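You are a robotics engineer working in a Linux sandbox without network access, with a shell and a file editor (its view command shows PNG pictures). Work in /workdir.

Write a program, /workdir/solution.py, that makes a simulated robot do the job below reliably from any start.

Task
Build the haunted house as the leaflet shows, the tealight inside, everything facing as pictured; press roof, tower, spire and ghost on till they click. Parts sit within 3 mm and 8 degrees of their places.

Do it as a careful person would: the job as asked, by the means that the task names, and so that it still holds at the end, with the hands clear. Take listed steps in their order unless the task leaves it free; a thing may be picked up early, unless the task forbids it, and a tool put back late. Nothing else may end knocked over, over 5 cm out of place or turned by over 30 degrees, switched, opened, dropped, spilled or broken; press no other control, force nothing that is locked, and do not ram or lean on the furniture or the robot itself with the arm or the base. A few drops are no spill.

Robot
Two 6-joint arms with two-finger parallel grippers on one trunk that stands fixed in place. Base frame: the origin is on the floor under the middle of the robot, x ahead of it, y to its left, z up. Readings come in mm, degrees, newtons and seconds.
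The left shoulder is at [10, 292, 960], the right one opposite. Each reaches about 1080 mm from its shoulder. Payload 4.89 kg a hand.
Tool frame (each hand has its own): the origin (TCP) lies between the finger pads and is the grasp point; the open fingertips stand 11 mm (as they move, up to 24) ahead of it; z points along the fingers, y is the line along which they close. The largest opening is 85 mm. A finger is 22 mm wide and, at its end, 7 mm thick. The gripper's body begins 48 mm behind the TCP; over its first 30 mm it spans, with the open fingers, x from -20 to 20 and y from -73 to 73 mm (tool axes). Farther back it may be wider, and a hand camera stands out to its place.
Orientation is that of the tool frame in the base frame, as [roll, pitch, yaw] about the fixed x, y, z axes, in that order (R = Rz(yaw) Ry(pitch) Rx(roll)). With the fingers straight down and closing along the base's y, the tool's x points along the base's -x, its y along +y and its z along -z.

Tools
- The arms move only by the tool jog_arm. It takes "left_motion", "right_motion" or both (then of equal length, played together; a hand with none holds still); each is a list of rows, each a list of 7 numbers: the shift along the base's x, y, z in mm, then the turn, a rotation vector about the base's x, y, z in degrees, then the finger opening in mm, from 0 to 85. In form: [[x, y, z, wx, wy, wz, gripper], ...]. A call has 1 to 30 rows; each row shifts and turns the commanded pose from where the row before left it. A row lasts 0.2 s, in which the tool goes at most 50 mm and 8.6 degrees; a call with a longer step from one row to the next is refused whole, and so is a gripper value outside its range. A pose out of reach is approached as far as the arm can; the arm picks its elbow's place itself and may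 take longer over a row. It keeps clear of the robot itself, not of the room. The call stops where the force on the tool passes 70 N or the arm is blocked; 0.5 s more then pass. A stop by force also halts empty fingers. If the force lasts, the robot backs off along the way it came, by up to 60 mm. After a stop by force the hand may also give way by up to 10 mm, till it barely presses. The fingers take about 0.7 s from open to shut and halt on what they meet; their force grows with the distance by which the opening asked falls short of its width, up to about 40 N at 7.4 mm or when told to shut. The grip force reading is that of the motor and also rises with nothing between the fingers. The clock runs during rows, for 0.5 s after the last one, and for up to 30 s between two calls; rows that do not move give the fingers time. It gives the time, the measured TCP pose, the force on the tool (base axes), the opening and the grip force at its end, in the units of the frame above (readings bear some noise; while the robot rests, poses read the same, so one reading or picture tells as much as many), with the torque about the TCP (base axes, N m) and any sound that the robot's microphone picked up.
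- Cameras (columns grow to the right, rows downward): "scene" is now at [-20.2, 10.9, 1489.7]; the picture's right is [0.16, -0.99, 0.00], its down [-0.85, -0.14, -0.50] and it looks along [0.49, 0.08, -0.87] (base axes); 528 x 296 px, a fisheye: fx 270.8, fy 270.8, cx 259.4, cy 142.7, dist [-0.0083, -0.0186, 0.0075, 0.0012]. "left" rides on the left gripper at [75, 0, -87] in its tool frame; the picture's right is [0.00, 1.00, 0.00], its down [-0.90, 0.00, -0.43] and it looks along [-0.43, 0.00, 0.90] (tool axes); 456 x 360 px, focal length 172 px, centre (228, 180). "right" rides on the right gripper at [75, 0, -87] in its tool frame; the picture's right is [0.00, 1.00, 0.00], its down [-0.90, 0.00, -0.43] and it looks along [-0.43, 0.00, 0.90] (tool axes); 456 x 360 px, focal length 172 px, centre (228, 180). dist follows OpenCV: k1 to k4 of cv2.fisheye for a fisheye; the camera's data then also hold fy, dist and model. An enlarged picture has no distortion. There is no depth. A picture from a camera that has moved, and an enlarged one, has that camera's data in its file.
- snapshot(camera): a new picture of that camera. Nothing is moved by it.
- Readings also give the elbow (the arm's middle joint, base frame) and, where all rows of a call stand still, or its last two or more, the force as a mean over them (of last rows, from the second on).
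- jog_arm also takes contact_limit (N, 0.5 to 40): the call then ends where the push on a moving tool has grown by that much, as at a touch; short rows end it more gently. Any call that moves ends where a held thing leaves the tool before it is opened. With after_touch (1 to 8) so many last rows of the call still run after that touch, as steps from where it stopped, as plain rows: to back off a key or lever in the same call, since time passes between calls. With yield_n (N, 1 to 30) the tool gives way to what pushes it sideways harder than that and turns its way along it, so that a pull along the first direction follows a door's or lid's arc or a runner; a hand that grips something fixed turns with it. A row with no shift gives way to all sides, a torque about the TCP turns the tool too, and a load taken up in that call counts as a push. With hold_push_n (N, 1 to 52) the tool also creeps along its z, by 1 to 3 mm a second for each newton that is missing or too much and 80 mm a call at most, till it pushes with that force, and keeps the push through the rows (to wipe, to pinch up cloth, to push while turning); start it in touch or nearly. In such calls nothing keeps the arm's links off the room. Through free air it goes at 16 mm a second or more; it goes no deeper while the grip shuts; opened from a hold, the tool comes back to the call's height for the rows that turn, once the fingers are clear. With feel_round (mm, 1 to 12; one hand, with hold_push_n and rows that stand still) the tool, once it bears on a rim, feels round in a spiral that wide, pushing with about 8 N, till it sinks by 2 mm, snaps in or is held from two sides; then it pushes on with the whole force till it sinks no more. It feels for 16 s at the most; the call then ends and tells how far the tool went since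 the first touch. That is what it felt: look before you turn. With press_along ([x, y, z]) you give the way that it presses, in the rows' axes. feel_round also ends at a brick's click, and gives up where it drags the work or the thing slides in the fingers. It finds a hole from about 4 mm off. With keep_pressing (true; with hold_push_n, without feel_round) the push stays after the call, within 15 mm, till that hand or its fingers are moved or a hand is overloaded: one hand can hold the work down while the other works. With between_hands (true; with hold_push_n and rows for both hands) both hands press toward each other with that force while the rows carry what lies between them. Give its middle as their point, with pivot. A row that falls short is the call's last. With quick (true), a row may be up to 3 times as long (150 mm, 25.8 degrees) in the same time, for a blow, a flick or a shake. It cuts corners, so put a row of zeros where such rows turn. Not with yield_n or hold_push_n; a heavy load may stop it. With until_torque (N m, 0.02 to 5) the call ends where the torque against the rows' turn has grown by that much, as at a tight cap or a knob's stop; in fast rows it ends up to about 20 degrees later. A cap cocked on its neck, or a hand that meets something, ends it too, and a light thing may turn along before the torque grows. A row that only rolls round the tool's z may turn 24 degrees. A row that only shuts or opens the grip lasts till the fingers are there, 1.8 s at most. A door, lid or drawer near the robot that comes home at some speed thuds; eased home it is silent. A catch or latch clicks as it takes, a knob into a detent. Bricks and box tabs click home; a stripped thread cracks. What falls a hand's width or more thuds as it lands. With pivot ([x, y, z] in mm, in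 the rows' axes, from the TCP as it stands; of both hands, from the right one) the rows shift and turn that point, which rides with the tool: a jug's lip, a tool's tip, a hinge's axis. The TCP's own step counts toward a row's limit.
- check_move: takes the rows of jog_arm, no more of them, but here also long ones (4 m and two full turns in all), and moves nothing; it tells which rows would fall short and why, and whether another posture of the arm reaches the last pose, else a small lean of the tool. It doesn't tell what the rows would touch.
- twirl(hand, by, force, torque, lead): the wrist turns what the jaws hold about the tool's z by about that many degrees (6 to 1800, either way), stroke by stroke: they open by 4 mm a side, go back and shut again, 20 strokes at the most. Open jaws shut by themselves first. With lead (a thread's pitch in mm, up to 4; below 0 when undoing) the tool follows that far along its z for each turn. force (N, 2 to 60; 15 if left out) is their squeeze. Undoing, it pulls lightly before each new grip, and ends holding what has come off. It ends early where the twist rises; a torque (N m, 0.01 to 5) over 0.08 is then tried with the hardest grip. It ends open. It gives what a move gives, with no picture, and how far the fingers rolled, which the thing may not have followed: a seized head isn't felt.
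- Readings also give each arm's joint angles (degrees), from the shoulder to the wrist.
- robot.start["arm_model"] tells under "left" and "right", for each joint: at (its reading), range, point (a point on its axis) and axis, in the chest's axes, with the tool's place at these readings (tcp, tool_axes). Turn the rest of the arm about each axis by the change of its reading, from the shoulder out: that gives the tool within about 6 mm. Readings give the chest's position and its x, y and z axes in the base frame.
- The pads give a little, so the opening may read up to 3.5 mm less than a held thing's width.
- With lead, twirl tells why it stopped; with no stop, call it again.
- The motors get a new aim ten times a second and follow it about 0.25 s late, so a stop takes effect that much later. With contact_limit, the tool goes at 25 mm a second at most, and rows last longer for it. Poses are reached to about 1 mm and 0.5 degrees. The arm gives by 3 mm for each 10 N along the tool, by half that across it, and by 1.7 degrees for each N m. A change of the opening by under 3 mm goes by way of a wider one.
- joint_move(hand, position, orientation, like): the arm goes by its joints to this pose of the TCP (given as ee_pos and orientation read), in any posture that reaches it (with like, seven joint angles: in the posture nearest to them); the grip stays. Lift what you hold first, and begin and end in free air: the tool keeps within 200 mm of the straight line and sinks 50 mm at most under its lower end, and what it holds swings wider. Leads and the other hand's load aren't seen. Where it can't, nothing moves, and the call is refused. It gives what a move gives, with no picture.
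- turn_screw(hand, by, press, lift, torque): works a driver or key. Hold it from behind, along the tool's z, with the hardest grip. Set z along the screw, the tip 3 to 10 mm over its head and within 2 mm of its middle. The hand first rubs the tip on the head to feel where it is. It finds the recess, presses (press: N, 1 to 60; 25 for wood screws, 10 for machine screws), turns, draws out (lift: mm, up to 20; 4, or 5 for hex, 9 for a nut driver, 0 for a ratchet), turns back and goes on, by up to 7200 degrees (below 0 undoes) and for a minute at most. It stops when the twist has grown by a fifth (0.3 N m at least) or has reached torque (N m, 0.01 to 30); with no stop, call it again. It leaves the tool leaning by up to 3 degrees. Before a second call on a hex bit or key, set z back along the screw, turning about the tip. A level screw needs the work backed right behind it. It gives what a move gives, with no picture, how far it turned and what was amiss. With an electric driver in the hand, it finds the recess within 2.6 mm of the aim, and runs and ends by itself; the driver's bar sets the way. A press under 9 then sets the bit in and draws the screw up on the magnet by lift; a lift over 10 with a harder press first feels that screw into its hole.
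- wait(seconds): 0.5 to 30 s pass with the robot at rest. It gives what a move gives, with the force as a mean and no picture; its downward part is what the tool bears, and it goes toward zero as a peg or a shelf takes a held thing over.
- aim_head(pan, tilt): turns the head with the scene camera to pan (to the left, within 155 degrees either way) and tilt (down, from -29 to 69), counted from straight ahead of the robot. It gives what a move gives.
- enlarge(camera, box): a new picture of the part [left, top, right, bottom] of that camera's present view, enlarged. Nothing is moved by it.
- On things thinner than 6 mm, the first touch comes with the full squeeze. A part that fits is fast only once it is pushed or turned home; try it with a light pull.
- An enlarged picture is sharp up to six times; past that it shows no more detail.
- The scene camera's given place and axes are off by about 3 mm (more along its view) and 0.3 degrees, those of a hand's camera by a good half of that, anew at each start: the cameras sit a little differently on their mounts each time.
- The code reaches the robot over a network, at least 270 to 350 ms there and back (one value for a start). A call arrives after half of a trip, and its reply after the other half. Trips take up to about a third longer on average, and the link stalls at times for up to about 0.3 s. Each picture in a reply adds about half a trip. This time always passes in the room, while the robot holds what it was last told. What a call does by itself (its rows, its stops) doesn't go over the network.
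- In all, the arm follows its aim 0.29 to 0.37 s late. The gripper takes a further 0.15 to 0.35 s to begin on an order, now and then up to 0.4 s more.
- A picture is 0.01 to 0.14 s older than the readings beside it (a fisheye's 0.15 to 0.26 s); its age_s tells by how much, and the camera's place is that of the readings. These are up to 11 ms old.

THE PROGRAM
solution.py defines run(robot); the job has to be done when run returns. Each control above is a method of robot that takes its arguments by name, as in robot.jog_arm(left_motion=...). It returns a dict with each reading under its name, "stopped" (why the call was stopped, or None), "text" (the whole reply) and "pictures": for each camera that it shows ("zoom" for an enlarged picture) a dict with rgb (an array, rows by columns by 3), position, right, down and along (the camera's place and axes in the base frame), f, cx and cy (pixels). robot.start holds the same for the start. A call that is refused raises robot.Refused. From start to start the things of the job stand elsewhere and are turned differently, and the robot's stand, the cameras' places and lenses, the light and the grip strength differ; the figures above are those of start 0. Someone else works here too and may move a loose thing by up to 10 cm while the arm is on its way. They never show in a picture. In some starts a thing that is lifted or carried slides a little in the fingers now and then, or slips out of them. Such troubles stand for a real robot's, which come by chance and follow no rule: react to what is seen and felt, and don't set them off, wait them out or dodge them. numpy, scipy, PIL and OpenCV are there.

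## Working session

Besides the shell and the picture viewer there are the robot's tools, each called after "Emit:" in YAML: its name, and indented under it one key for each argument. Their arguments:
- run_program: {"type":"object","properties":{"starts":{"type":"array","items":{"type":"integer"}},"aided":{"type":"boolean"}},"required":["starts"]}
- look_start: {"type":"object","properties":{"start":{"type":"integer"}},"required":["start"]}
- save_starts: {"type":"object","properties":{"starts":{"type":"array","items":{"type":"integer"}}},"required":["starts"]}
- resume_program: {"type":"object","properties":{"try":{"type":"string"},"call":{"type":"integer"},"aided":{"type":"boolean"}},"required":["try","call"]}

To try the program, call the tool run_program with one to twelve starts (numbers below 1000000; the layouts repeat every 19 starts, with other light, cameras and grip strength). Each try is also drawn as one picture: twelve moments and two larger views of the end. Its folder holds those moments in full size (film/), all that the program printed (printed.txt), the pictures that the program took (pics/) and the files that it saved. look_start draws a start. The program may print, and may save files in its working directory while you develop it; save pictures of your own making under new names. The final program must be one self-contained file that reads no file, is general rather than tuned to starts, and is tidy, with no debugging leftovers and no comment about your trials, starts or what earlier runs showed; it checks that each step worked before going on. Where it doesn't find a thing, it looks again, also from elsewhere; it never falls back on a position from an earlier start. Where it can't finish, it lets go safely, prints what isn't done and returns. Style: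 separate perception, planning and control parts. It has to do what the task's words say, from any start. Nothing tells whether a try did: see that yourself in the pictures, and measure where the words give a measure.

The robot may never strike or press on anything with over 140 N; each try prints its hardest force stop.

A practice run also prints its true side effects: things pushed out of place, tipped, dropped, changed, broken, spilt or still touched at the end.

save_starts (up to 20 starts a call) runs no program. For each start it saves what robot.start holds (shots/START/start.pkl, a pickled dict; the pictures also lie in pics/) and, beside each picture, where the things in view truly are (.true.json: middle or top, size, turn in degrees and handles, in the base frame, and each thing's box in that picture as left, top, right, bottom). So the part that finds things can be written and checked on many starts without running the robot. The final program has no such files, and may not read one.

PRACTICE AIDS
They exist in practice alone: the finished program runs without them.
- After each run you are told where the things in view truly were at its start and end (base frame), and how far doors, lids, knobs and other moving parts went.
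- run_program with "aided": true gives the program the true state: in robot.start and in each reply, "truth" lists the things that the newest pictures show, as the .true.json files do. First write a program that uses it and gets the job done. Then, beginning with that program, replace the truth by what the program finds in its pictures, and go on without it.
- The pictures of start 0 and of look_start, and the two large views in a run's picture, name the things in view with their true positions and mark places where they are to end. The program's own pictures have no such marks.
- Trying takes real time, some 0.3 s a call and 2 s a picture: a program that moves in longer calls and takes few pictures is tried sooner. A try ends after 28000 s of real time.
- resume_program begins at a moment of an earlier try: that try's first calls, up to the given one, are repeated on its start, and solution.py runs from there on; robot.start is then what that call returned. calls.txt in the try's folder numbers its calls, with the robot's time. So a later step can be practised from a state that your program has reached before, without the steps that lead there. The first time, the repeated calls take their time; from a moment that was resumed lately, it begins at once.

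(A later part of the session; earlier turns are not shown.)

```bash
cd /workdir && cat src/a_geometry.py src/b_fit.py
```

```text
"""Builds the haunted house of the leaflet with the right arm.

Lengths are in mm, angles in degrees, poses are 4 x 4 matrices. The file has four parts:
geometry (what the kit and the hand look like), perception, planning and control.
"""
import itertools
import re
from collections import namedtuple
from functools import lru_cache

import cv2
import numpy as np
from numpy.linalg import inv, norm
from scipy.spatial import ConvexHull
from scipy.spatial.transform import Rotation

# ======================================================================================
# Geometry
# ======================================================================================


def frame(x=0.0, y=0.0, z=0.0, yaw=0.0):
    c, s = np.cos(np.radians(yaw)), np.sin(np.radians(yaw))
    return np.array([[c, -s, 0, x], [s, c, 0, y], [0, 0, 1, z], [0, 0, 0, 1.0]])


def twist(vector):
    """The pose of a shift and a rotation vector."""
    pose = np.eye(4)
    pose[:3, :3] = Rotation.from_rotvec(vector[3:], degrees=True).as_matrix()
    pose[:3, 3] = vector[:3]
    return pose


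def untwist(pose):
    return np.r_[pose[:3, 3], Rotation.from_matrix(pose[:3, :3]).as_rotvec(degrees=True)]


def turn(x=0.0, y=0.0, z=0.0):
    return twist([0, 0, 0, x, y, z])


def raised(pose, by):
    return frame(z=by) @ pose


def apply(pose, points):
    return np.asarray(points, float) @ pose[:3, :3].T + pose[:3, 3]


def unit(v):
    return v / np.maximum(norm(v, axis=-1, keepdims=True), 1e-9)


def wrap(angle, period=360.0):
    return (angle + period / 2) % period - period / 2


def yaw_of(pose):
    return np.degrees(np.arctan2(pose[1, 0], pose[0, 0]))


def tilt_of(pose):
    return np.degrees(np.arccos(np.clip(pose[2, 2], -1, 1)))


def rectangle(half_x, half_y, z, x=0.0, y=0.0):
    return np.array([(x + a * half_x, y + b * half_y, z) for a, b in ((-1, -1), (1, -1), (1, 1), (-1, 1))])


def ring(radius, z, count=16, x=0.0, y=0.0):
    a = np.linspace(0, 2 * np.pi, count, endpoint=False)
    return np.c_[x + radius * np.cos(a), y + radius * np.sin(a), np.full(count, z)]


def corners(xs, ys, zs):
    return np.array(list(itertools.product(xs, ys, zs)), float)


Solid = namedtuple("Solid", "points planes colour patches")


class Shape:
    """A body made of coloured convex solids, with points along the edges that pictures show."""

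    def __init__(self, step=1.5):
        self.step = step
        self.solids = []
        self.points = np.zeros((0, 3))
        self.tangents = np.zeros((0, 3))
        self.surfaces = []

    def solid(self, points, colour=None, patches=()):
        hull = ConvexHull(points)
        planes = np.unique(hull.equations.round(5), axis=0)
        self.solids.append(Solid(hull.points[hull.vertices], planes, colour, list(patches)))
        return self

    def patch(self, outline, pose, colour):
        """A marking on the last solid: its outline lies in the x-z plane of the pose and shows towards its -y."""
        points = apply(pose, np.insert(np.array(outline, float), 1, 0, axis=1))
        self.solids[-1].patches.append((points, -pose[:3, 1], colour))

    def curve(self, points, tangents):
        self.points = np.r_[self.points, points]
        self.tangents = np.r_[self.tangents, unit(tangents)]

    def line(self, a, b, least=2):
        a, b = np.array(a, float), np.array(b, float)
        length = norm(b - a)
        end = min(0.35, 1.2 / length)
        t = np.linspace(end, 1 - end, max(least, round(length / self.step)))[:, None]
        self.curve(a + t * (b - a), np.tile(b - a, (len(t), 1)))

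    def loop(self, points, least=2):
        for a, b in zip(points, np.roll(points, -1, 0)):
            self.line(a, b, least)

    def circle(self, radius, z):
        points = ring(radius, z, round(2 * np.pi * radius / self.step))
        self.curve(points, np.cross([0, 0, 1], points))

    def block(self, foot, top, colour):
        self.solid(np.r_[foot, top], colour)
        self.loop(foot, 14)
        self.loop(top, 14)
        for a, b in zip(foot, top):
            self.line(a, b)

    def surface(self, rings):
        """A smooth surface through closed rings of points; its outline depends on where it is seen from."""
        normals = unit(np.cross(np.roll(rings, -1, 1) - np.roll(rings, 1, 1), np.gradient(rings, axis=0)))
        self.surfaces.append(np.dstack([rings, normals]))

    def lathe(self, profile, colour):
        """A convex body of revolution about z."""
        self.solid(np.concatenate([ring(r, z) for r, z in profile]), colour)
        radii, heights = np.array(profile, float).T
        way = np.r_[0, np.cumsum(np.hypot(np.diff(radii), np.diff(heights)))]
        count = max(16, round(2 * np.pi * radii.max() / self.step))
        self.surface(np.array([ring(np.interp(at, way, radii), np.interp(at, way, heights), count)
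                               for at in np.linspace(0, way[-1], round(way[-1] / self.step) + 2)]))

    def vertices(self):
        return np.concatenate([solid.points for solid in self.solids])

    def skin(self, step):
        """Points all over the surface, about a step apart."""
        points = [self.vertices()]
        for solid in self.solids:
            for a, b, c in solid.points[ConvexHull(solid.points).simplices]:
                count = int(np.ceil(max(norm(b - a), norm(c - a), norm(c - b)) / step))
                i, j = np.triu_indices(count + 1)
                points.append(a + np.outer(i, b - a) / count + np.outer(j - i, c - a) / count)
        points = np.concatenate(points)
        spread = np.unique((points / (0.8 * step)).round(), axis=0, return_index=True)[1]
        return np.r_[self.vertices(), points[spread]]

    def coloured(self, eye):
        """The corner points and colours of what shows to the eye, the low and the far first."""
        solids = self.solids if len(self.solids) < 5 else sorted(
            self.solids, key=lambda solid: (round(solid.points[:, 2].min()), -norm(solid.points.mean(0) - eye)))
        for solid in solids:
            yield solid.points, solid.colour
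            yield from ((points, colour) for points, normal, colour in solid.patches if (eye - points[0]) @ normal > 0)

    def outline(self, eye):
        """Edge points and their directions for an eye given in the shape's frame."""
        points, tangents = [self.points], [self.tangents]
        for surface in self.surfaces:
            facing = np.dstack([surface, ((surface[..., :3] - eye) * surface[..., 3:]).sum(-1)])
            for a, b in ((facing, np.roll(facing, 1, 1)), (facing[1:], facing[:-1])):
                turning = a[..., 6] * b[..., 6] < 0
                a, b = a[turning], b[turning]
                rim = a + (b - a) * a[:, 6:] / (a[:, 6:] - b[:, 6:])
                points.append(rim[:, :3])
                tangents.append(unit(np.cross(rim[:, 3:6], rim[:, :3] - eye)))
        return np.concatenate(points), np.concatenate(tangents)

    def hides(self, eye, points, margin):
        """Which points lie behind the shape, grown by margin, as seen from the eye."""
        hidden = np.zeros(len(points), bool)
        for _, planes, _, _ in self.solids:
            rate = (points - eye) @ planes[:, :3].T
            rate[np.abs(rate) < 1e-9] = 1e-9
            t = (margin - planes[:, :3] @ eye - planes[:, 3]) / rate
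            hidden |= np.where(rate < 0, t, 0).max(1) < np.minimum(np.where(rate > 0, t, 1).min(1), 1)
        return hidden

    def distance(self, points):
        """A lower bound of each point's distance from the shape, negative inside."""
        return np.min([(planes[:, :3] @ points.T + planes[:, 3:]).max(0) for _, planes, _, _ in self.solids], axis=0)


def oval(radius, half_height, z, first=15, last=170, count=10):
    return [(radius * np.sin(a), z - half_height * np.cos(a)) for a in np.radians(np.linspace(first, last, count))]


def arch(half_width, foot, top, x=0.0):
    a = np.linspace(0, np.pi, 7)
    return np.r_[[(x - half_width, foot), (x + half_width, foot)],
                 np.c_[x + half_width * np.cos(a), top - half_width * (1 - np.sin(a))]]


HOUSE = frame(-24, 10)          # the house's middle on the base; its front is towards -y
GHOST_PEG = frame(52, -30)
PLATE_TOP, POST_TOP, WALL_LINE = 10.0, 80.0, 33.0


def base_shape():
    shape = Shape(2.0)
    rims = [rectangle(78, 62, z) for z in (1.8, 8.6)]
    shape.solid(np.concatenate(rims + [rectangle(76.5, 60.5, z) for z in (0, PLATE_TOP)]), "grey")
    for rim in rims:
        shape.loop(rim)
    for y in (-26.0 - 9.5 * k for k in (1, 2, 3)):
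        step = rectangle(10.85, 3.35, PLATE_TOP + 0.1, HOUSE[0, 3], y)
        shape.loop(step)
        shape.patch(step[:, :2], frame(z=PLATE_TOP) @ turn(x=-90), "white")
    section = np.array([(25.25, 25.25), (30.2, 25.25), (30.2, 28.5), (35.8, 28.5), (35.8, 25.25), (40.75, 25.25),
                        (40.75, 40.75), (25.25, 40.75), (25.25, 35.8), (28.5, 35.8), (28.5, 30.2), (25.25, 30.2)])
    for signs in itertools.product((-1, 1), repeat=2):
        post = section * signs + HOUSE[:2, 3]
        shape.solid(corners(post[[0, 6], 0], post[[0, 6], 1], (PLATE_TOP, POST_TOP)), "black")
        shape.loop(np.c_[post, np.full(len(post), POST_TOP)])
        for i in (0, 5, 6, 7):
            shape.line([*post[i], PLATE_TOP], [*post[i], POST_TOP])
        for i in (5, 6):
            shape.line([*post[i], PLATE_TOP], [*post[i + 1], PLATE_TOP])
    shape.solid(np.r_[rectangle(4, 4, PLATE_TOP, *GHOST_PEG[:2, 3]), rectangle(4, 4, 17, *GHOST_PEG[:2, 3])], "grey")
    return shape


def tealight_shape():
    shape = Shape()
    shape.lathe([(18.9, 0), (18.9, 17.8)], "white")
    shape.circle(18.8, 17.8)
    shape.circle(18.8, 0.2)
    shape.step = 0.8
    shape.lathe(oval(3.95, 7.9, 26.1), "orange")
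    return shape


def wall_shape(colour, markings):
    shape = Shape()
    shape.block(rectangle(28, 2.5, 0), rectangle(28, 2.5, 70), colour)
    for side, (outline, paint) in itertools.product((0, 180), markings):
        shape.patch(outline, frame(yaw=side) @ frame(y=-2.5), paint)
    return shape


def roof_shape():
    shape = Shape(2.0)
    shape.solid(np.r_[rectangle(44, 44, 0), rectangle(44, 44, 6)], "black")
    shape.solid(np.r_[rectangle(46, 46, 6), rectangle(46, 46, 8.7), rectangle(22, 22, 35)], "black")
    shape.loop(rectangle(45.9, 45.9, 8.7))
    shape.block(rectangle(21.9, 21.9, 35), rectangle(21.9, 21.9, 49), "black")
    shape.solid(np.r_[rectangle(6, 6, 49), rectangle(6, 6, 56)], "black")
    return shape


def tower_shape():
    shape = Shape()
    shape.block(rectangle(16.95, 16.95, 0), rectangle(16.95, 16.95, 38), "purple")
    for side in range(0, 360, 90):
        shape.patch(arch(7.5, 9, 31), frame(yaw=side) @ frame(y=-17), "yellow")
    shape.lathe([(5, 38), (5, 44)], "purple")
    return shape


def spire_shape():
    shape = Shape()
    shape.lathe([(23.95, 0), (23.95, 10), (13, 24)], "black")
    shape.lathe([(13, 24), (6.3, 40.7)], "black")
    shape.lathe([(6.3, 40.7), (2.5, 55.2)], "black")
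    shape.circle(23.95, 0)
    shape.circle(23.95, 10)
    shape.step = 0.7
    shape.lathe(oval(3.1, 3.1, 61, first=30), "orange")
    return shape


def ghost_shape():
    shape, head = Shape(), oval(10.5, 10.3, 30.5, 90, 176, 17)
    folds = np.sin(7 * np.linspace(0, 2 * np.pi, 84, endpoint=False))
    skirt = [(10.5 + 3.3 * low + 1.2 * low ** 2 * folds, 30.5 * (1 - low)) for low in np.arange(1, 0.02, -1 / 30)]
    hem = [(skirt[0][0] + out, z) for out, z in ((-0.2, 0), (-0.1, 0), (0, 0), (0, 0.1))]
    shape.surface(np.array([ring(radius, z, len(folds)) for radius, z in hem + skirt[1:] + head]))
    shape.solid(np.concatenate([ring(radius, z) for radius, z in [(12.6, 0)] + head[::3]]), "white")
    for side, radius, z in ((-23, 10.8, 31), (23, 10.8, 31), (0, 11.5, 22.5)):
        shape.patch(ring(1, 0, 8)[:, :2] * (2.0, 2.8), frame(yaw=side) @ frame(y=-radius, z=z), "black")
    return shape


def box_shape(xs, ys, zs, colour=None):
    return Shape().solid(corners(xs, ys, zs), colour)


# depth: how far the fingertips pass the centre.
Pinch = namedtuple("Pinch", "centre axis width depth")
# spin: the turn that leaves it alike; entry: how far it sinks into its seat; rights: the tilt it drops back from.
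Kind = namedtuple("Kind", "shape colour spin pinches entry clicks rights")


def pinches_round(z, width, depth, step):
    return [Pinch((0, 0, z), (np.cos(a), np.sin(a), 0), width, depth) for a in np.radians(np.arange(0, 180, step))]


WINDOWS = [(arch(6.5, foot, foot + 23, x), "yellow") for x in (-12, 12) for foot in (4.5, 33.5)]
DOOR = [(arch(12, 0, 38), "black"), (ring(7, 0, 8, y=52)[:, :2], "yellow")]
WALL_PINCHES = ([Pinch((x, 0, z), (0, 1, 0), 5, 10) for x, z in ((0, 60), (-18, 50), (18, 50), (0, 10))]
                + [Pinch((0, 0, z), (1, 0, 0), 56, 6) for z in (40, 60, 15)] + [Pinch((0, 0, 35), (0, 0, 1), 70, 6)])
KINDS = {
    "base": Kind(base_shape(), "grey", 360, [], 0, False, 0),
    "roof": Kind(roof_shape(), "black", 90, pinches_round(42.5, 44, 6, 90), 6, True, 40),
    "window wall": Kind(wall_shape("purple", WINDOWS), "purple", 180, WALL_PINCHES, 70, False, 0),
    "door wall": Kind(wall_shape("orange", DOOR), "orange", 180, WALL_PINCHES, 70, False, 0),
    "spire": Kind(spire_shape(), "black", 15, pinches_round(5.5, 47.5, 4, 15), 7, True, 35),
    "tower": Kind(tower_shape(), "purple", 90, pinches_round(24, 34, 12, 90), 8, True, 25),
    "tealight": Kind(tealight_shape(), "white", 15, pinches_round(12, 37.5, 6, 15), 3, False, 40),
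    "ghost": Kind(ghost_shape(), "white", 360, pinches_round(18, 25, 8, 10), 7, True, 15),
}
ROUND = ("tealight", "spire", "ghost")
RACK = box_shape((-37, 37), (-15, 151), (-3, 17), "wood")       # about the foot of its first wall
RACK_PITCH = 45
RACK_WALLS = [(name, frame(y=RACK_PITCH * i)) for i, name in enumerate(["door wall"] + 3 * ["window wall"])]


def wall_seat(side):
    return HOUSE @ frame(yaw=side) @ frame(0, -WALL_LINE, PLATE_TOP)


LEAFLET = [("tealight", HOUSE @ frame(z=PLATE_TOP)),            # its steps, with each part's seat on the base
           ("window wall", wall_seat(90)), ("window wall", wall_seat(180)), ("window wall", wall_seat(270)),
           ("door wall", wall_seat(0)), ("roof", HOUSE @ frame(z=74)), ("tower", HOUSE @ frame(z=123)),
           ("spire", HOUSE @ frame(z=161)), ("ghost", GHOST_PEG @ frame(z=PLATE_TOP))]


class Thing:
    def __init__(self, name, pose, shape=None):
        self.name, self.pose, self.kind = name, pose, KINDS.get(name)
        self.shape = shape or self.kind.shape
        points = self.shape.vertices()
        self.centre = (points.min(0) + points.max(0)) / 2
        self.radius = norm(points - self.centre, axis=1).max()

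    @property
    def middle(self):
        return apply(self.pose, self.centre)

    @property
    def vertices(self):
        return apply(self.pose, self.shape.vertices())

    def at(self, pose):
        return Thing(self.name, pose, self.shape)

    def offset(self, goal):
        """How far the part is beside that pose and above it, and how far tilted or turned from it."""
        off, spin = inv(goal) @ self.pose, self.kind.spin
        return norm(off[:2, 3]), off[2, 3], max(tilt_of(off), abs(wrap(yaw_of(off), spin)) * (spin > 15))

    def sits(self, seat):
        beside, above, turned = self.offset(seat)
        return np.hypot(beside, above) < 2.5 and turned < 6

    def has_entered(self, seat):
        """Whether the part is past the rim of that seat."""
        beside, above, _ = self.offset(seat)
        return beside < 4 and tilt_of(self.pose) < 6 and -8 < above < max(1.5, 0.8 * self.kind.entry - 1)


def merged(name, things, pose):
    """One thing made of the solids and markings of several."""
    shape = Shape()
    for thing in things:
        local = inv(pose) @ thing.pose
        for solid in thing.shape.solids:
            patches = [(apply(local, points), local[:3, :3] @ normal, colour) for points, normal, colour in solid.patches]
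            shape.solid(apply(local, solid.points), solid.colour, patches)
    return Thing(name, pose, shape)


def room_around(points, things, radii=0.0, most=40.0):
    """The least distance from balls at the points to the things, if it is under most."""
    radii, squares = np.broadcast_to(radii, len(points)), np.einsum("ij,ij->i", points, points)
    for thing in things:
        middle = thing.middle
        near = squares - points @ (2 * middle) + middle @ middle < (thing.radius + max(most, 0) + radii.max()) ** 2
        if near.any():
            most = min(most, (thing.shape.distance(apply(inv(thing.pose), points[near])) - radii[near]).min())
    return most


DOWN = turn(y=180)              # the tool with its fingers down and its camera towards the robot
CAMERA_MOUNT = np.array([[0, -0.90278, -0.43011, 75], [1, 0, 0, 0], [0, -0.43011, 0.90278, -87], [0, 0, 0, 1]])
OPEN = 85.0


def fingertip(opening):
    """How far the fingertips stand ahead of the TCP; they move on an arc."""
    return np.sqrt(57.15 ** 2 - (opening / 2 - 6.5) ** 2) - 32.7


def finger_shape(opening):
    """Both fingers with their links and the palm, in the tool frame."""
    shape, tip, half = Shape(), fingertip(opening), opening / 2
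    for side in (1, -1):
        flip = [1, side, 1]
        shape.solid(corners((-11, 11), (half, half + 7), (tip, tip - 37)) * flip)
        shape.solid(corners((-8, 8), (half, half + 14), (tip - 6, tip - 37)) * flip)
        shape.solid(np.r_[corners((-19, 19), (half + 1, half + 14), (tip - 37,)),
                          corners((-14, 14), (half + 32,), (tip - 39, tip - 50)),
                          corners((-20, 20), (5, 45 + half / 2), (-70,))] * flip)
    return shape.solid(corners((-20, 20), (-38, 38), (-48, -102)))


@lru_cache(None)
def hand_points(opening):
    """Points all over the hand: fingers, body, plug, and the camera on its stalk."""
    shape = finger_shape(opening)
    shape.solid(np.r_[ring(38, -102), ring(38, -150)])
    shape.solid(corners((-30, -56), (-17, 17), (-83, -120)))
    shape.solid(apply(CAMERA_MOUNT, corners((-14, 14), (-14, 14), (0, -27))))
    shape.solid(np.r_[corners((36,), (-5, 5), (-115, -126)), corners((70,), (-5, 5), (-102, -112))])
    return shape.skin(6.0)


# ======================================================================================
# Perception
# ======================================================================================


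class View:
    """A picture with its camera, and what may stand in the way in it."""

    def __init__(self, picture, correction=np.eye(4), occluders=()):
        self.rgb = np.ascontiguousarray(picture["rgb"][..., :3])
        self.image = cv2.GaussianBlur(self.rgb.astype(np.float32), (0, 0), 0.9)
        self.focal = picture["f"]
        self.centre = np.array([picture["cx"], picture["cy"]]) - 0.5
        self.given = np.eye(4)
        axes = np.array([picture["right"], picture["down"], picture["along"]], float).T
        self.given[:3, :3] = Rotation.from_matrix(axes).as_matrix()
        self.given[:3, 3] = picture["position"]
        self.pose = self.given @ correction
        self.occluders = list(occluders)

    @property
    def eye(self):
        return self.pose[:3, 3]

    def local(self, points):
        return (points - self.eye) @ self.pose[:3, :3]

    def pixels(self, points):
        local = self.local(points)
        return self.centre + self.focal * local[..., :2] / np.maximum(local[..., 2:], 1e-3)

    def shows(self, pixels, border=3):
        size = np.array(self.rgb.shape[1::-1])
        return np.all((pixels > border) & (pixels < size - 1 - border), axis=-1)

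    def scale(self, point):
        """Pixels to a millimetre at that point."""
        return self.focal / max(self.local(point)[2], 30.0)

    def rays(self, pixels):
        return unit(np.insert((np.asarray(pixels) - self.centre) / self.focal, 2, 1, axis=-1) @ self.pose[:3, :3].T)

    def at_height(self, pixels, z):
        rays = self.rays(pixels)
        return self.eye + rays * ((z - self.eye[2]) / np.minimum(rays[..., 2:], -1e-3))

    def unhidden(self, points):
        free = np.ones(len(points), bool)
        for other in self.occluders:
            back = inv(other.pose)
            margin = 0.8 if other.name == "fingers" else -0.3
            free &= ~other.shape.hides(apply(back, self.eye), apply(back, points), margin)
        return free

    def edge_points(self, shape, pose):
        """The shape's visible edge points, and the edges' normals in the picture."""
        eye = apply(inv(pose), self.eye)
        points, tangents = shape.outline(eye)
        keep = ~shape.hides(eye, points, -0.15)
        points, tangents = apply(pose, points[keep]), tangents[keep] @ pose[:3, :3].T
        keep = self.shows(self.pixels(points)) & self.unhidden(points)
        points, tangents = points[keep], tangents[keep]
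        along = unit(self.pixels(points + 0.01 * tangents) - self.pixels(points))
        return points, np.c_[-along[:, 1], along[:, 0]]

    def nearest_edges(self, pixels, normals, reach):
        """For each pixel, how far along its normal the picture has an edge, and how clear it is."""
        steps = np.arange(-int(1.5 * reach) - 3, int(1.5 * reach) + 4)
        along = np.c_[normals[:, 1], -normals[:, 0]]
        strip = 0
        for side in (-2, 0, 2):
            at = (pixels[:, None] + steps[:, None] * normals[:, None] + side * along[:, None]).astype(np.float32)
            strip = strip + cv2.remap(self.image, at[..., 0], at[..., 1], cv2.INTER_LINEAR,
                                      borderMode=cv2.BORDER_REPLICATE) / 3
        slope = norm(strip[:, 2:] - strip[:, :-2], axis=2)
        contrast = (slope / (strip[:, 1:-1].mean(2) + 25))[:, 1:-1]
        peaks = (slope[:, 1:-1] >= slope[:, 2:]) & (slope[:, 1:-1] > slope[:, :-2])
        clarity = peaks * contrast ** 2 / (contrast ** 2 + 0.07 ** 2)
        steps = steps[2:-2]
        rows, best = np.arange(len(pixels)), np.argmax(clarity * np.exp(-0.5 * (steps / reach) ** 2), axis=1)
        a, b, c = (slope[rows, best + k] for k in range(3))
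        fraction = np.clip(0.5 * (a - c) / np.minimum(a - 2 * b + c, -1e-6), -0.5, 0.5)
        return steps[best] + fraction, clarity[rows, best]

    def edge_scores(self, points, normals, blur):
        """How clear an edge across the normals the picture has at points (poses x points x 3)."""
        image = cv2.GaussianBlur(self.image, (0, 0), blur)
        gain = (blur + 0.5) / (image.mean(2, keepdims=True) + 25)
        gx, gy = (cv2.Sobel(image, cv2.CV_32F, *axis, ksize=1) * gain for axis in ((1, 0), (0, 1)))
        tensor = np.dstack([(gx * gx).sum(2), (gx * gy).sum(2), (gy * gy).sum(2)]).astype(np.float32)
        at = self.pixels(points).astype(np.float32)
        xx, xy, yy = np.moveaxis(cv2.remap(tensor, at[..., 0], at[..., 1], cv2.INTER_LINEAR), 2, 0)
        across = xx * normals[:, 0] ** 2 + 2 * xy * normals[:, 0] * normals[:, 1] + yy * normals[:, 1] ** 2
        contrast = np.sqrt(np.maximum(2 * across - xx - yy, 0))
        return (contrast / (contrast + 0.15)).mean(1)


def sweep(view, shape, pose, pivot, ranges, step):
    """The pose that best meets the picture's edges on a grid of twists about the pivot frame."""
    points, normals = view.edge_points(shape, pose)
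    if len(points) < 10:
        return pose
    thin = slice(None, None, max(1, len(points) // 120))
    points, normals = apply(inv(pivot), points[thin]), normals[thin]
    turn_step = np.degrees(step / np.percentile(norm(points, axis=1), 80))
    counts = np.ceil(np.array(ranges) / np.repeat([step, turn_step], 3)).astype(int)
    grid = np.array(list(itertools.product(*(np.linspace(-r, r, 2 * n + 1) for r, n in zip(ranges, counts)))))
    turns = Rotation.from_rotvec(grid[:, 3:], degrees=True).as_matrix()
    moved = apply(pivot, points @ turns.transpose(0, 2, 1) + grid[:, None, :3])
    scores = view.edge_scores(moved, normals, max(1.0, 0.5 * step * view.scale(pivot[:3, 3])))
    nearness = 1 - 0.03 * ((grid / np.maximum(ranges, 1e-6)) ** 2).sum(1)
    return pivot @ twist(grid[np.argmax(scores * nearness)]) @ inv(pivot) @ pose


def edge_equations(view, shape, pose, pivot, reach):
    """Edge misfits in pixels, their weights, and their derivatives by the part's and the camera's twist."""
    points, normals = view.edge_points(shape, pose)
    if len(points) == 0:
        return np.zeros(0), np.zeros(0), np.zeros((0, 12))
    misfit, weight = view.nearest_edges(view.pixels(points), normals, reach)
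    local = view.local(points)
    push = view.focal / local[:, 2:] * np.c_[normals, -(normals * local[:, :2]).sum(1) / local[:, 2]]
    pivot_push = push @ view.pose[:3, :3].T @ pivot[:3, :3]
    return misfit, weight, np.c_[pivot_push, np.radians(np.cross(apply(inv(pivot), points), pivot_push)),
                                 -push, -np.radians(np.cross(local, push))]


def fit(views, shape, pose, spread, pivot=None, camera_spread=(0,) * 6, reaches=(1.6, 1.0, 0.7, 0.5, 0.4)):
    """Fits a pose to the views' edges, and with camera_spread also corrects the views' camera.

    spread tells how far the pose may be off, as a twist about the pivot frame (its own by default).
    Returns the pose and the share of its visible edges that the pictures bear out.
    """
    pivot = pose if pivot is None else pivot
    stiffness = 1 / np.maximum(np.r_[spread, camera_spread], 1e-4) ** 2
    total, share = np.zeros(12), 0.0
    for reach in reaches:
        pixels = max(2.0, reach * np.mean([view.scale(pose[:3, 3]) for view in views]))
        misfit, clarity, slopes = map(np.concatenate, zip(*(edge_equations(view, shape, pose, pivot, pixels)
                                                            for view in views)))
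        if len(misfit) < 10:
            return pose, 0.0
        change = np.zeros(12)
        for width in pixels * np.array([1, 0.7, 0.5, 0.5]):
            weight = 0.1 * clarity / (1 + ((misfit - slopes @ change) / width) ** 2) ** 2
            change = np.linalg.solve((slopes.T * weight) @ slopes + np.diag(stiffness),
                                     (slopes.T * weight) @ misfit - stiffness * total)
        total += change
        move = pivot @ twist(change[:6]) @ inv(pivot)
        pose, pivot = move @ pose, move @ pivot
        for view in views if any(camera_spread) else ():
            view.pose = view.pose @ twist(change[6:])
        share = np.mean((np.abs(misfit - slopes @ change) < 0.7 * pixels) & (clarity > 0.25))
    return pose, share
```

```bash
cd /workdir && cat src/c_colour.py
```

```text
# Log red/green and log blue/green of each hue under white light, and the log brightness of the grounds.
HUES = {"mat": (0.05, -0.26), "wood": (0.26, -0.39), "blue": (-0.32, 0.15), "neutral": (0.13, -0.10),
        "purple": (0.38, 0.40), "orange": (0.62, -0.72), "yellow": (0.25, -0.85)}
GROUNDS = {"mat": 0.0, "wood": -0.1, "blue": -0.44}
COLOURS = [None, "grey", "black", "white", "purple", "orange", "yellow", "wood"]


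def hues_of(image):
    """A mask for each hue, and each pixel's log brightness against the ground around it."""
    logs = np.log(image + 2)
    chroma = logs[..., [0, 2]] - logs[..., 1:2]
    table = np.array(list(HUES.values()), np.float32)
    nearest = norm(chroma[..., None, :] - table, axis=-1).argmin(-1)
    if np.mean(nearest == 0) > 0.05:
        chroma = chroma - np.clip(np.median(chroma[nearest == 0], axis=0) - table[0], -0.06, 0.06)
        nearest = norm(chroma[..., None, :] - table, axis=-1).argmin(-1)
    hues = {name: nearest == i for i, name in enumerate(HUES)}
    light = logs[..., 1] - sum(offset * hues[name] for name, offset in GROUNDS.items())
    ground = (sum(hues[name] for name in GROUNDS) * (light > np.percentile(light, 90) - 1.0)).astype(np.float32)
    size = (image.shape[1] // 4 | 1,) * 2
    near = cv2.blur(ground, size)
    overall = (light * ground).sum() / ground.sum() if ground.any() else np.percentile(light, 80)
    return hues, logs[..., 1] - (cv2.blur((light * ground).astype(np.float32), size) + 0.02 * overall) / (near + 0.02)


class Bench:
    """The work table: the green mat on it, the room's wall beside it and the leaflet behind."""

    MAT = np.array([370.0, 460.0])
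    TO_FRONT, TO_WALL, TO_LEFT = 212.0, 348.0, 400.0        # from the mat's middle
    CELL = 4.0

    def __init__(self, middle=(640.0, -280.0), height=740.0):
        self.height, self.clutter = height, []
        self.place(middle)

    def place(self, middle):
        self.middle = np.array(middle)
        self.leaflet = frame(self.middle[0] + self.MAT[0] / 2 + 15, self.middle[1], self.height)

    def fixtures(self):
        """The wall and the leaflet, which leans back from its foot."""
        wall = box_shape((-1500, 1500), (-self.TO_WALL - 50, -self.TO_WALL), (-100, 1500))
        leaflet = Shape().solid(np.r_[corners((0, 300), (-350, 450), (0,)), corners((170, 300), (-350, 450), (270,))])
        return [Thing("wall", frame(*self.middle, self.height), wall), Thing("leaflet", self.leaflet, leaflet)]

    def on_mat(self, points):
        return np.all(np.abs(points[..., :2] - self.middle) < self.MAT / 2 - 3, axis=-1)

    def in_reach(self, points):
        """Which points lie in the part of the table where the kit's parts may be."""
        x, y = np.moveaxis(points[..., :2] - self.middle, -1, 0)
        before_leaflet = (points - self.leaflet[:3, 3]) @ self.leaflet[:3, 0] < np.where(y > 270, -70, 0)
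        return (x > -self.TO_FRONT) & (y > -self.TO_WALL - 60) & (y < self.TO_LEFT) & before_leaflet

    def plan(self, views, known=()):
        """A grid of points on the table, and for each hue where the views show it there."""
        steps = np.arange(-560, 560, self.CELL)
        grid = np.stack(np.meshgrid(self.middle[0] + steps, self.middle[1] + steps, self.height, indexing="ij"), -1)
        grid = grid[:, :, 0]
        maps, steepest = {name: np.zeros(grid.shape[:2], bool) for name in HUES}, np.zeros(grid.shape[:2])
        for view in views:
            pixels = view.pixels(grid)
            column, row = np.moveaxis(pixels.round().astype(int).clip(0, np.array(view.rgb.shape[1::-1]) - 1), -1, 0)
            free = cv2.dilate(cover(view, view.occluders + list(known)), np.ones((9, 9))) == 0
            steep = unit(view.eye - grid)[..., 2] * view.shows(pixels) * free[row, column]
            for name, mask in hues_of(view.image)[0].items():
                maps[name] = np.where(steep > steepest, mask[row, column], maps[name])
            steepest = np.maximum(steep, steepest)
        return grid, maps

    def find_mat(self, views):
        """Sets the bench where the views show the mat with wood around it; tells whether they show enough."""
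        grid, maps = self.plan(views)
        votes = maps["mat"].astype(np.float32) - maps["wood"] - maps["blue"]
        inside, with_rim = (cv2.boxFilter(votes, -1, tuple((size[::-1] / self.CELL).astype(int) | 1), normalize=False,
                                          borderType=cv2.BORDER_CONSTANT) for size in (self.MAT, self.MAT + 50))
        best = (2 * inside - with_rim).argmax()
        if inside.flat[best] * self.CELL ** 2 < 0.25 * self.MAT.prod():
            return False
        self.place(grid.reshape(-1, 3)[best, :2])
        return True

    def find_leaflet(self, views):
        """Its foot is the line behind the mat where wood gives way to paper."""
        grid, maps = self.plan(views)
        votes = maps["neutral"].astype(float) - maps["wood"] - maps["mat"]
        near = np.abs(grid - self.leaflet[:3, 3]) < (150, 200, 1)
        points, votes = grid[near.all(-1)], votes[near.all(-1)]

        def contrast(foot):
            behind = (points - foot[:3, 3]) @ foot[:3, 0]
            return votes @ (np.sign(behind) * (np.abs(behind) < 16))

        feet = [self.leaflet @ frame(x, yaw=yaw) for x in range(-12, 120, 4) for yaw in range(-12, 13, 2)]
        foot = max(feet, key=contrast)
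        if contrast(foot) > 150:
            self.leaflet = foot @ frame(-3)

    def find_clutter(self, views, known):
        """The other kit's things on the blue mat, each taken to be as high as it is long."""
        grid, maps = self.plan(views, known)
        blue = cv2.morphologyEx((maps["blue"] & self.in_reach(grid)).astype(np.uint8), cv2.MORPH_OPEN, np.ones((2, 2)))
        self.clutter = []
        if blue.any():
            x, y, width, height = cv2.boundingRect(blue)
            other = np.zeros_like(blue)
            other[y + 2:y + height - 2, x + 2:x + width] = 1
            other &= np.any([mask for name, mask in maps.items() if name != "blue"], axis=0)
            count, labels = cv2.connectedComponents(cv2.morphologyEx(other, cv2.MORPH_OPEN, np.ones((3, 3))))
            for points in (grid[labels == i] for i in range(1, count)):
                top = min(78.0, np.ptp(points, axis=0).max())
                self.clutter.append(Thing("clutter", np.eye(4), Shape().solid(np.r_[points, points + [0, 0, top]])))


def paint(canvas, view, shape, pose, shrink=1.0, corner=(0, 0)):
    for points, colour in shape.coloured(apply(inv(pose), view.eye)):
        pixels = (view.pixels(apply(pose, points)) + 0.5) * shrink - 0.5 - corner
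        hull = cv2.convexHull((8 * pixels.clip(-1e4, 1e4)).astype(np.int32))
        cv2.fillConvexPoly(canvas, hull, 1 + COLOURS.index(colour), cv2.LINE_8, 3)


def cover(view, things, shrink=1.0):
    """The things as the view would show them: for each pixel 1 + the number of its colour, else 0."""
    canvas = np.zeros(np.round(np.array(view.rgb.shape[:2]) * shrink).astype(int), np.uint8)
    for thing in sorted(things, key=lambda thing: (thing.name not in ("base", "rack"), -norm(thing.middle - view.eye))):
        paint(canvas, view, thing.shape, thing.pose, shrink)
    return canvas


class Evidence:
    """How each pixel of a view speaks for (1) or against (-1) each colour, known things set aside."""

    def __init__(self, view, bench, known=(), detail=1.2):
        self.view = view
        self.shrink = min(1.0, detail / view.scale(view.at_height(np.array(view.rgb.shape[1::-1]) / 2, bench.height)))
        hidden = cv2.dilate(cover(view, view.occluders[-1:], self.shrink), np.ones((5, 5))) > 0
        expected = cover(view, known, self.shrink)
        hues, light = hues_of(cv2.resize(view.image, hidden.shape[::-1], interpolation=cv2.INTER_AREA))
        self.pixels = (np.indices(hidden.shape)[::-1].transpose(1, 2, 0) + 0.5) / self.shrink - 0.5
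        ground = view.at_height(self.pixels, bench.height)
        hidden |= ~bench.in_reach(ground)
        neutral, dark = hues["neutral"], light < -0.95
        masks = [np.ones_like(hidden), neutral & (light > -0.8) & (light < -0.1),
                 neutral & (light < -0.6) | dark & ~hues["purple"] & ~hues["blue"] & ~hues["orange"],
                 neutral & (light > -0.55), hues["purple"], hues["orange"] | hues["wood"] & bench.on_mat(ground),
                 hues["yellow"] | hues["orange"] | hues["wood"] & bench.on_mat(ground), hues["wood"]]
        explained = np.zeros_like(hidden)
        for number, mask in enumerate(masks, 1):
            explained |= mask & (cv2.dilate((expected == number).astype(np.uint8), np.ones((5, 5))) > 0)
        flat = expected == 1 + COLOURS.index("grey")
        against = np.where(explained & ~flat, -0.1, -1.0)
        weights = [np.where(mask & ~explained, 1.0, against) * ~hidden for mask in masks]
        self.weights = np.pad(np.array([0 * against] + weights, np.float32), ((0, 0), (1, 1), (1, 1)))

    def window(self, shape, pose, border=1):
        """The shape painted on a small canvas, and the rows and columns of the weights under it."""
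        pixels = self.view.pixels(apply(pose, shape.vertices())).clip(-500, 1000) * self.shrink
        low, high = pixels.min(0).astype(int) - border - 1, pixels.max(0).astype(int) + border + 2
        canvas = np.zeros((high - low)[::-1], np.uint8)
        paint(canvas, self.view, shape, pose, self.shrink, low)
        columns, rows = (np.arange(a + 1, b + 1).clip(0, size - 1)
                         for a, b, size in zip(low, high, self.weights.shape[:0:-1]))
        return canvas, rows[:, None], columns

    def score(self, shape, pose):
        return self.weights[self.window(shape, pose)].sum()

    def match(self, thing):
        """1 if the thing fills its outline and its colour ends there; 0 or less if it isn't there."""
        canvas, rows, columns = self.window(thing.shape, thing.pose, 8)
        inside = (canvas > 0).astype(np.uint8)
        rim = cv2.dilate(inside, np.ones((13, 13))) > cv2.dilate(inside, np.ones((3, 3)))
        beyond = self.weights[1 + COLOURS.index(thing.kind.colour), rows, columns][rim] > 0
        return (self.weights[canvas, rows, columns].sum() - beyond.sum()) / inside.sum()

    def spots(self, thing, height, count=3):
        """Points at that height where the view has a blot of the thing's colour and size, with its strength."""
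        colour = np.maximum(self.weights[1 + COLOURS.index(thing.kind.colour), 1:-1, 1:-1], 0)
        middle = self.view.at_height(self.pixels[len(colour) // 2, colour.shape[1] // 2], height)
        radius = 0.6 * thing.radius * self.view.scale(middle) * self.shrink
        share, found = cv2.GaussianBlur(colour, (0, 0), 0.6 * radius) - cv2.GaussianBlur(colour, (0, 0), 2 * radius), []
        while len(found) < count and share.max() > 0.03:
            row, column = np.unravel_index(share.argmax(), share.shape)
            found.append((share.max(), self.view.at_height(self.pixels[row, column], height)))
            cv2.circle(share, (int(column), int(row)), int(2 * radius), 0, -1)
        return found


def climb(evidences, thing, free, step):
    """Shifts and turns the thing in the free directions till its colours meet the pictures' best."""
    def score(pose):
        return sum(evidence.score(thing.shape, pose) for evidence in evidences)

    pose, best = thing.pose, score(thing.pose)
    while step > 0.4:
        before = best
        for axis, sign in itertools.product(free, (1, -1)):
            move = np.eye(6)[axis] * sign * (step if axis < 3 else np.degrees(1.3 * step / thing.radius))
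            pivot = frame(*apply(pose, thing.centre))
            moved = pivot @ twist(move) @ inv(pivot) @ pose
            if (value := score(moved)) > best:
                pose, best = moved, value
        if best == before:
            step /= 2
    return best, thing.at(pose)


def best_of(evidences, guesses, free, step, tries):
    guesses = sorted(guesses, key=lambda thing: -sum(e.score(thing.shape, thing.pose) for e in evidences))
    return max((climb(evidences, thing, free, step) for thing in guesses[:tries]), key=lambda found: found[0])[1]


def find_standing(evidences, thing, foot):
    """The thing, upright with its foot at that height, where it best meets a view; and how well."""
    found = [(-1.0, thing)]
    free = (0, 1, 5) if thing.kind.spin > 15 else (0, 1)
    yaws = np.arange(0, thing.kind.spin if thing.name != "ghost" else 1, 15)
    for evidence in evidences:
        spots = evidence.spots(thing, foot + 0.5 * thing.centre[2])
        for _, (x, y, _) in (spot for spot in spots if spot[0] > 0.4 * spots[0][0]):
            guesses = [thing.at(frame(x, y, foot, yaw) @ frame(*-thing.centre[:2])) for yaw in yaws]
            best = best_of([evidence], guesses, free, thing.radius / 6, 1 + len(yaws) // 5)
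            found.append((evidence.match(best), best))
    return max(found, key=lambda pair: pair[0])


def find_lying(evidences, thing, foot):
    """The thing in any attitude, from close views that look at it from different sides."""
    spots = [(evidence.view.eye, spot[1]) for evidence in evidences for spot in evidence.spots(thing, foot, 1)]
    if len(spots) < 2:
        return -1.0, thing
    across = [np.eye(3) - np.outer(unit(spot - eye), unit(spot - eye)) for eye, spot in spots]
    middle = np.linalg.solve(sum(across), sum(plane @ eye for plane, (eye, _) in zip(across, spots)))
    spins = np.arange(0, thing.kind.spin if thing.name != "ghost" else 1, 22.5)
    turns = [frame(yaw=yaw) @ turn(x=tilt) @ frame(yaw=spin) for tilt in np.arange(0, 181, 22.5) for spin in spins
             for yaw in np.linspace(0, 360, max(1, round(18 * np.sin(np.radians(tilt)))), endpoint=False)]
    guesses = [thing.at(frame(*middle) @ turned @ frame(*-thing.centre)) for turned in turns]
    best = best_of(evidences, guesses, range(6), thing.radius / 8, 12)
    rolls = (twist(np.r_[thing.centre, roll]) for roll in Rotation.create_group("O").as_rotvec(degrees=True))
    best = best_of(evidences, [best.at(best.pose @ roll @ frame(*-thing.centre)) for roll in rolls], range(6), 2, 6)
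    return np.mean([evidence.match(best) for evidence in evidences]), best


def find_rack(evidences, height):
    """The rack and the walls that stand in it, or None. All views have to agree on its ends."""
    parts = [Thing("rack", np.eye(4), RACK)] + [Thing(name, pose) for name, pose in RACK_WALLS]
    whole = merged("window wall", parts, np.eye(4))
    whole.kind = whole.kind._replace(spin=360)
    whole = find_standing(evidences, whole, height + 3)[1]
    guesses = [whole.at(whole.pose @ frame(0, RACK_PITCH * (shift + 3 * flip), 0, 180 * flip))
               for shift in range(-2, 3) for flip in (0, 1)]
    whole = best_of(evidences, guesses, (0, 1, 5), 4, 3)
    seen = max(evidence.match(whole) for evidence in evidences) > 0.2
    return [part.at(whole.pose @ part.pose) for part in parts] if seen else None


def best_turn(thing, measure):
    """What measure gives for the thing. The ghost is tried in several turns: its hem's outline changes with them."""
    turns = np.array([0, -10, 10, -20, 20] if thing.name == "ghost" else [0])
    found = [measure(thing.pose @ frame(yaw=yaw)) for yaw in turns]
    return found[np.argmax([share for _, share in found] - 0.003 * np.abs(turns))]


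def measure_resting(view, thing, off=8.0):
    """The pose of a thing that may have shifted and turned on its support, and the share of edges seen."""
    upright_round = thing.name in ROUND and tilt_of(thing.pose) < 5
    turned = min(26.0, np.degrees(off / norm((thing.vertices - thing.middle)[:, :2], axis=1).max()))
    ranges = (off, off, 0, 0, 0, 0 if upright_round else turned)
    spread = (3, 3, 0, 0, 0, 0 if upright_round and thing.name != "ghost" else 3)

    def measure(pose):
        pose = sweep(view, thing.shape, pose, frame(*thing.middle), ranges, max(0.8, off / 8))
        return fit([view], thing.shape, pose, spread, frame(*apply(pose, thing.centre)))

    return best_turn(thing, measure)


def measure_held(view, thing, pads):
    """The pose of a thing that may have slid between the pads (given as a frame), and the share of edges seen.

    The simplest reading wins unless another is clearly better: no slide, then a fall, then any slide.
    """
    firm, fall = (0.3, 0.6, 0.3, 0.3, 0.4, 0.7), frame(z=-7) @ thing.pose
    fallen = sweep(view, thing.shape, fall, frame(*pads[:3, 3]), (0, 0, 9, 0, 0, 0), 0.5)
    slid = sweep(view, thing.shape, thing.pose, pads, (12, 0, 12, 0, 20, 0), 1.0)
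    readings = [fit([view], thing.shape, pose, spread, pads) for pose, spread in
                ((thing.pose, firm), (fallen, (0.4, 0.6, 1, 0.3, 0.7, 0.7)), (slid, (2, 0.6, 2, 0.3, 3, 0.7)))]
    return readings[np.argmax([share - doubt for (_, share), doubt in zip(readings, (0, 0.05, 0.17))])]


def measure_anywhere(views, thing, resting):
    """Refines a rough pose from several views; a resting thing stays upright at its height."""
    def refine(start, spread):
        return best_turn(start, lambda pose: fit(views, thing.shape, pose, spread, frame(*start.middle),
                                                 reaches=(2.5, 2, 1.5, 1, 0.7, 0.6)))

    slanted = thing.pose, 0.0
    if not resting:
        slanted = refine(thing, (3, 3, 3, 6, 6, 6))
        if tilt_of(slanted[0]) > 7:
            return slanted
        thing = thing.at(frame(*apply(slanted[0], thing.centre), yaw_of(slanted[0])) @ frame(*-thing.centre))
    upright = refine(thing.at(measure_resting(views[0], thing, 3)[0]), (3, 3, 0 if resting else 2, 0, 0, 5))
    return slanted if slanted[1] > upright[1] + 0.1 else upright


def is_there(view, thing):
    pose, share = fit([view], thing.shape, thing.pose, (1.5, 1.5, 1, 1, 1, 2), frame(*thing.middle))
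    return share > 0.5 and thing.at(pose).sits(thing.pose)


def face_votes(evidence, ghost):
    """The ghost's hem looks alike in seven turns: for each, the dark area (mm2) where its face would be."""
    black = 1 + COLOURS.index("black")
    votes = []
    for k in range(7):
        canvas, rows, columns = evidence.window(ghost.shape, ghost.pose @ frame(yaw=k * 360 / 7))
        votes.append(np.sum((canvas == black) & (evidence.weights[black, rows, columns] > 0)))
    return np.array(votes) / (evidence.view.scale(ghost.middle) * evidence.shrink) ** 2


class Scene:
    """What is known of the things on the table."""

    def __init__(self):
        self.bench = Bench()
        self.base = self.rack = None
        self.loose = []         # parts yet to be fitted whose places are known
        self.lost = []          # parts that have to be looked for
        self.seated = {}        # the fitted parts, by the number of their step

    def open_steps(self):
        return [step for step in range(len(LEAFLET)) if step not in self.seated]

    def house(self):
        return [self.base, *self.seated.values()] if self.base else []

    def place_house(self, pose):
        self.base.pose = pose
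        for step, thing in self.seated.items():
            thing.pose = pose @ LEAFLET[step][1]

    def seat(self, thing, step):
        self.loose.remove(thing)
        self.seated[step] = thing
        self.place_house(self.base.pose)

    def things(self, without=None):
        return [thing for thing in self.house() + [self.rack] + self.loose if thing and thing is not without]

    def obstacles(self, without=None):
        return self.things(without) + self.bench.clutter + self.bench.fixtures()

    def lose(self, thing):
        self.seated = {step: part for step, part in self.seated.items() if part is not thing}
        if thing in self.loose:
            self.loose.remove(thing)
        if thing not in self.lost:
            self.lost.append(thing)

    def settle(self, thing, pose):
        """Notes where a part lies."""
        thing.pose = pose
        if thing in self.lost:
            self.lost.remove(thing)
        if thing not in self.loose:
            self.loose.append(thing)

    def has_room_for(self, thing):
        """Whether a part can be there without lying within the table or another thing."""
        points = np.r_[thing.vertices, thing.middle[None]]
        return points[:, 2].min() > self.bench.height - 3 and room_around(points, self.things(thing)) > -4.5
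```

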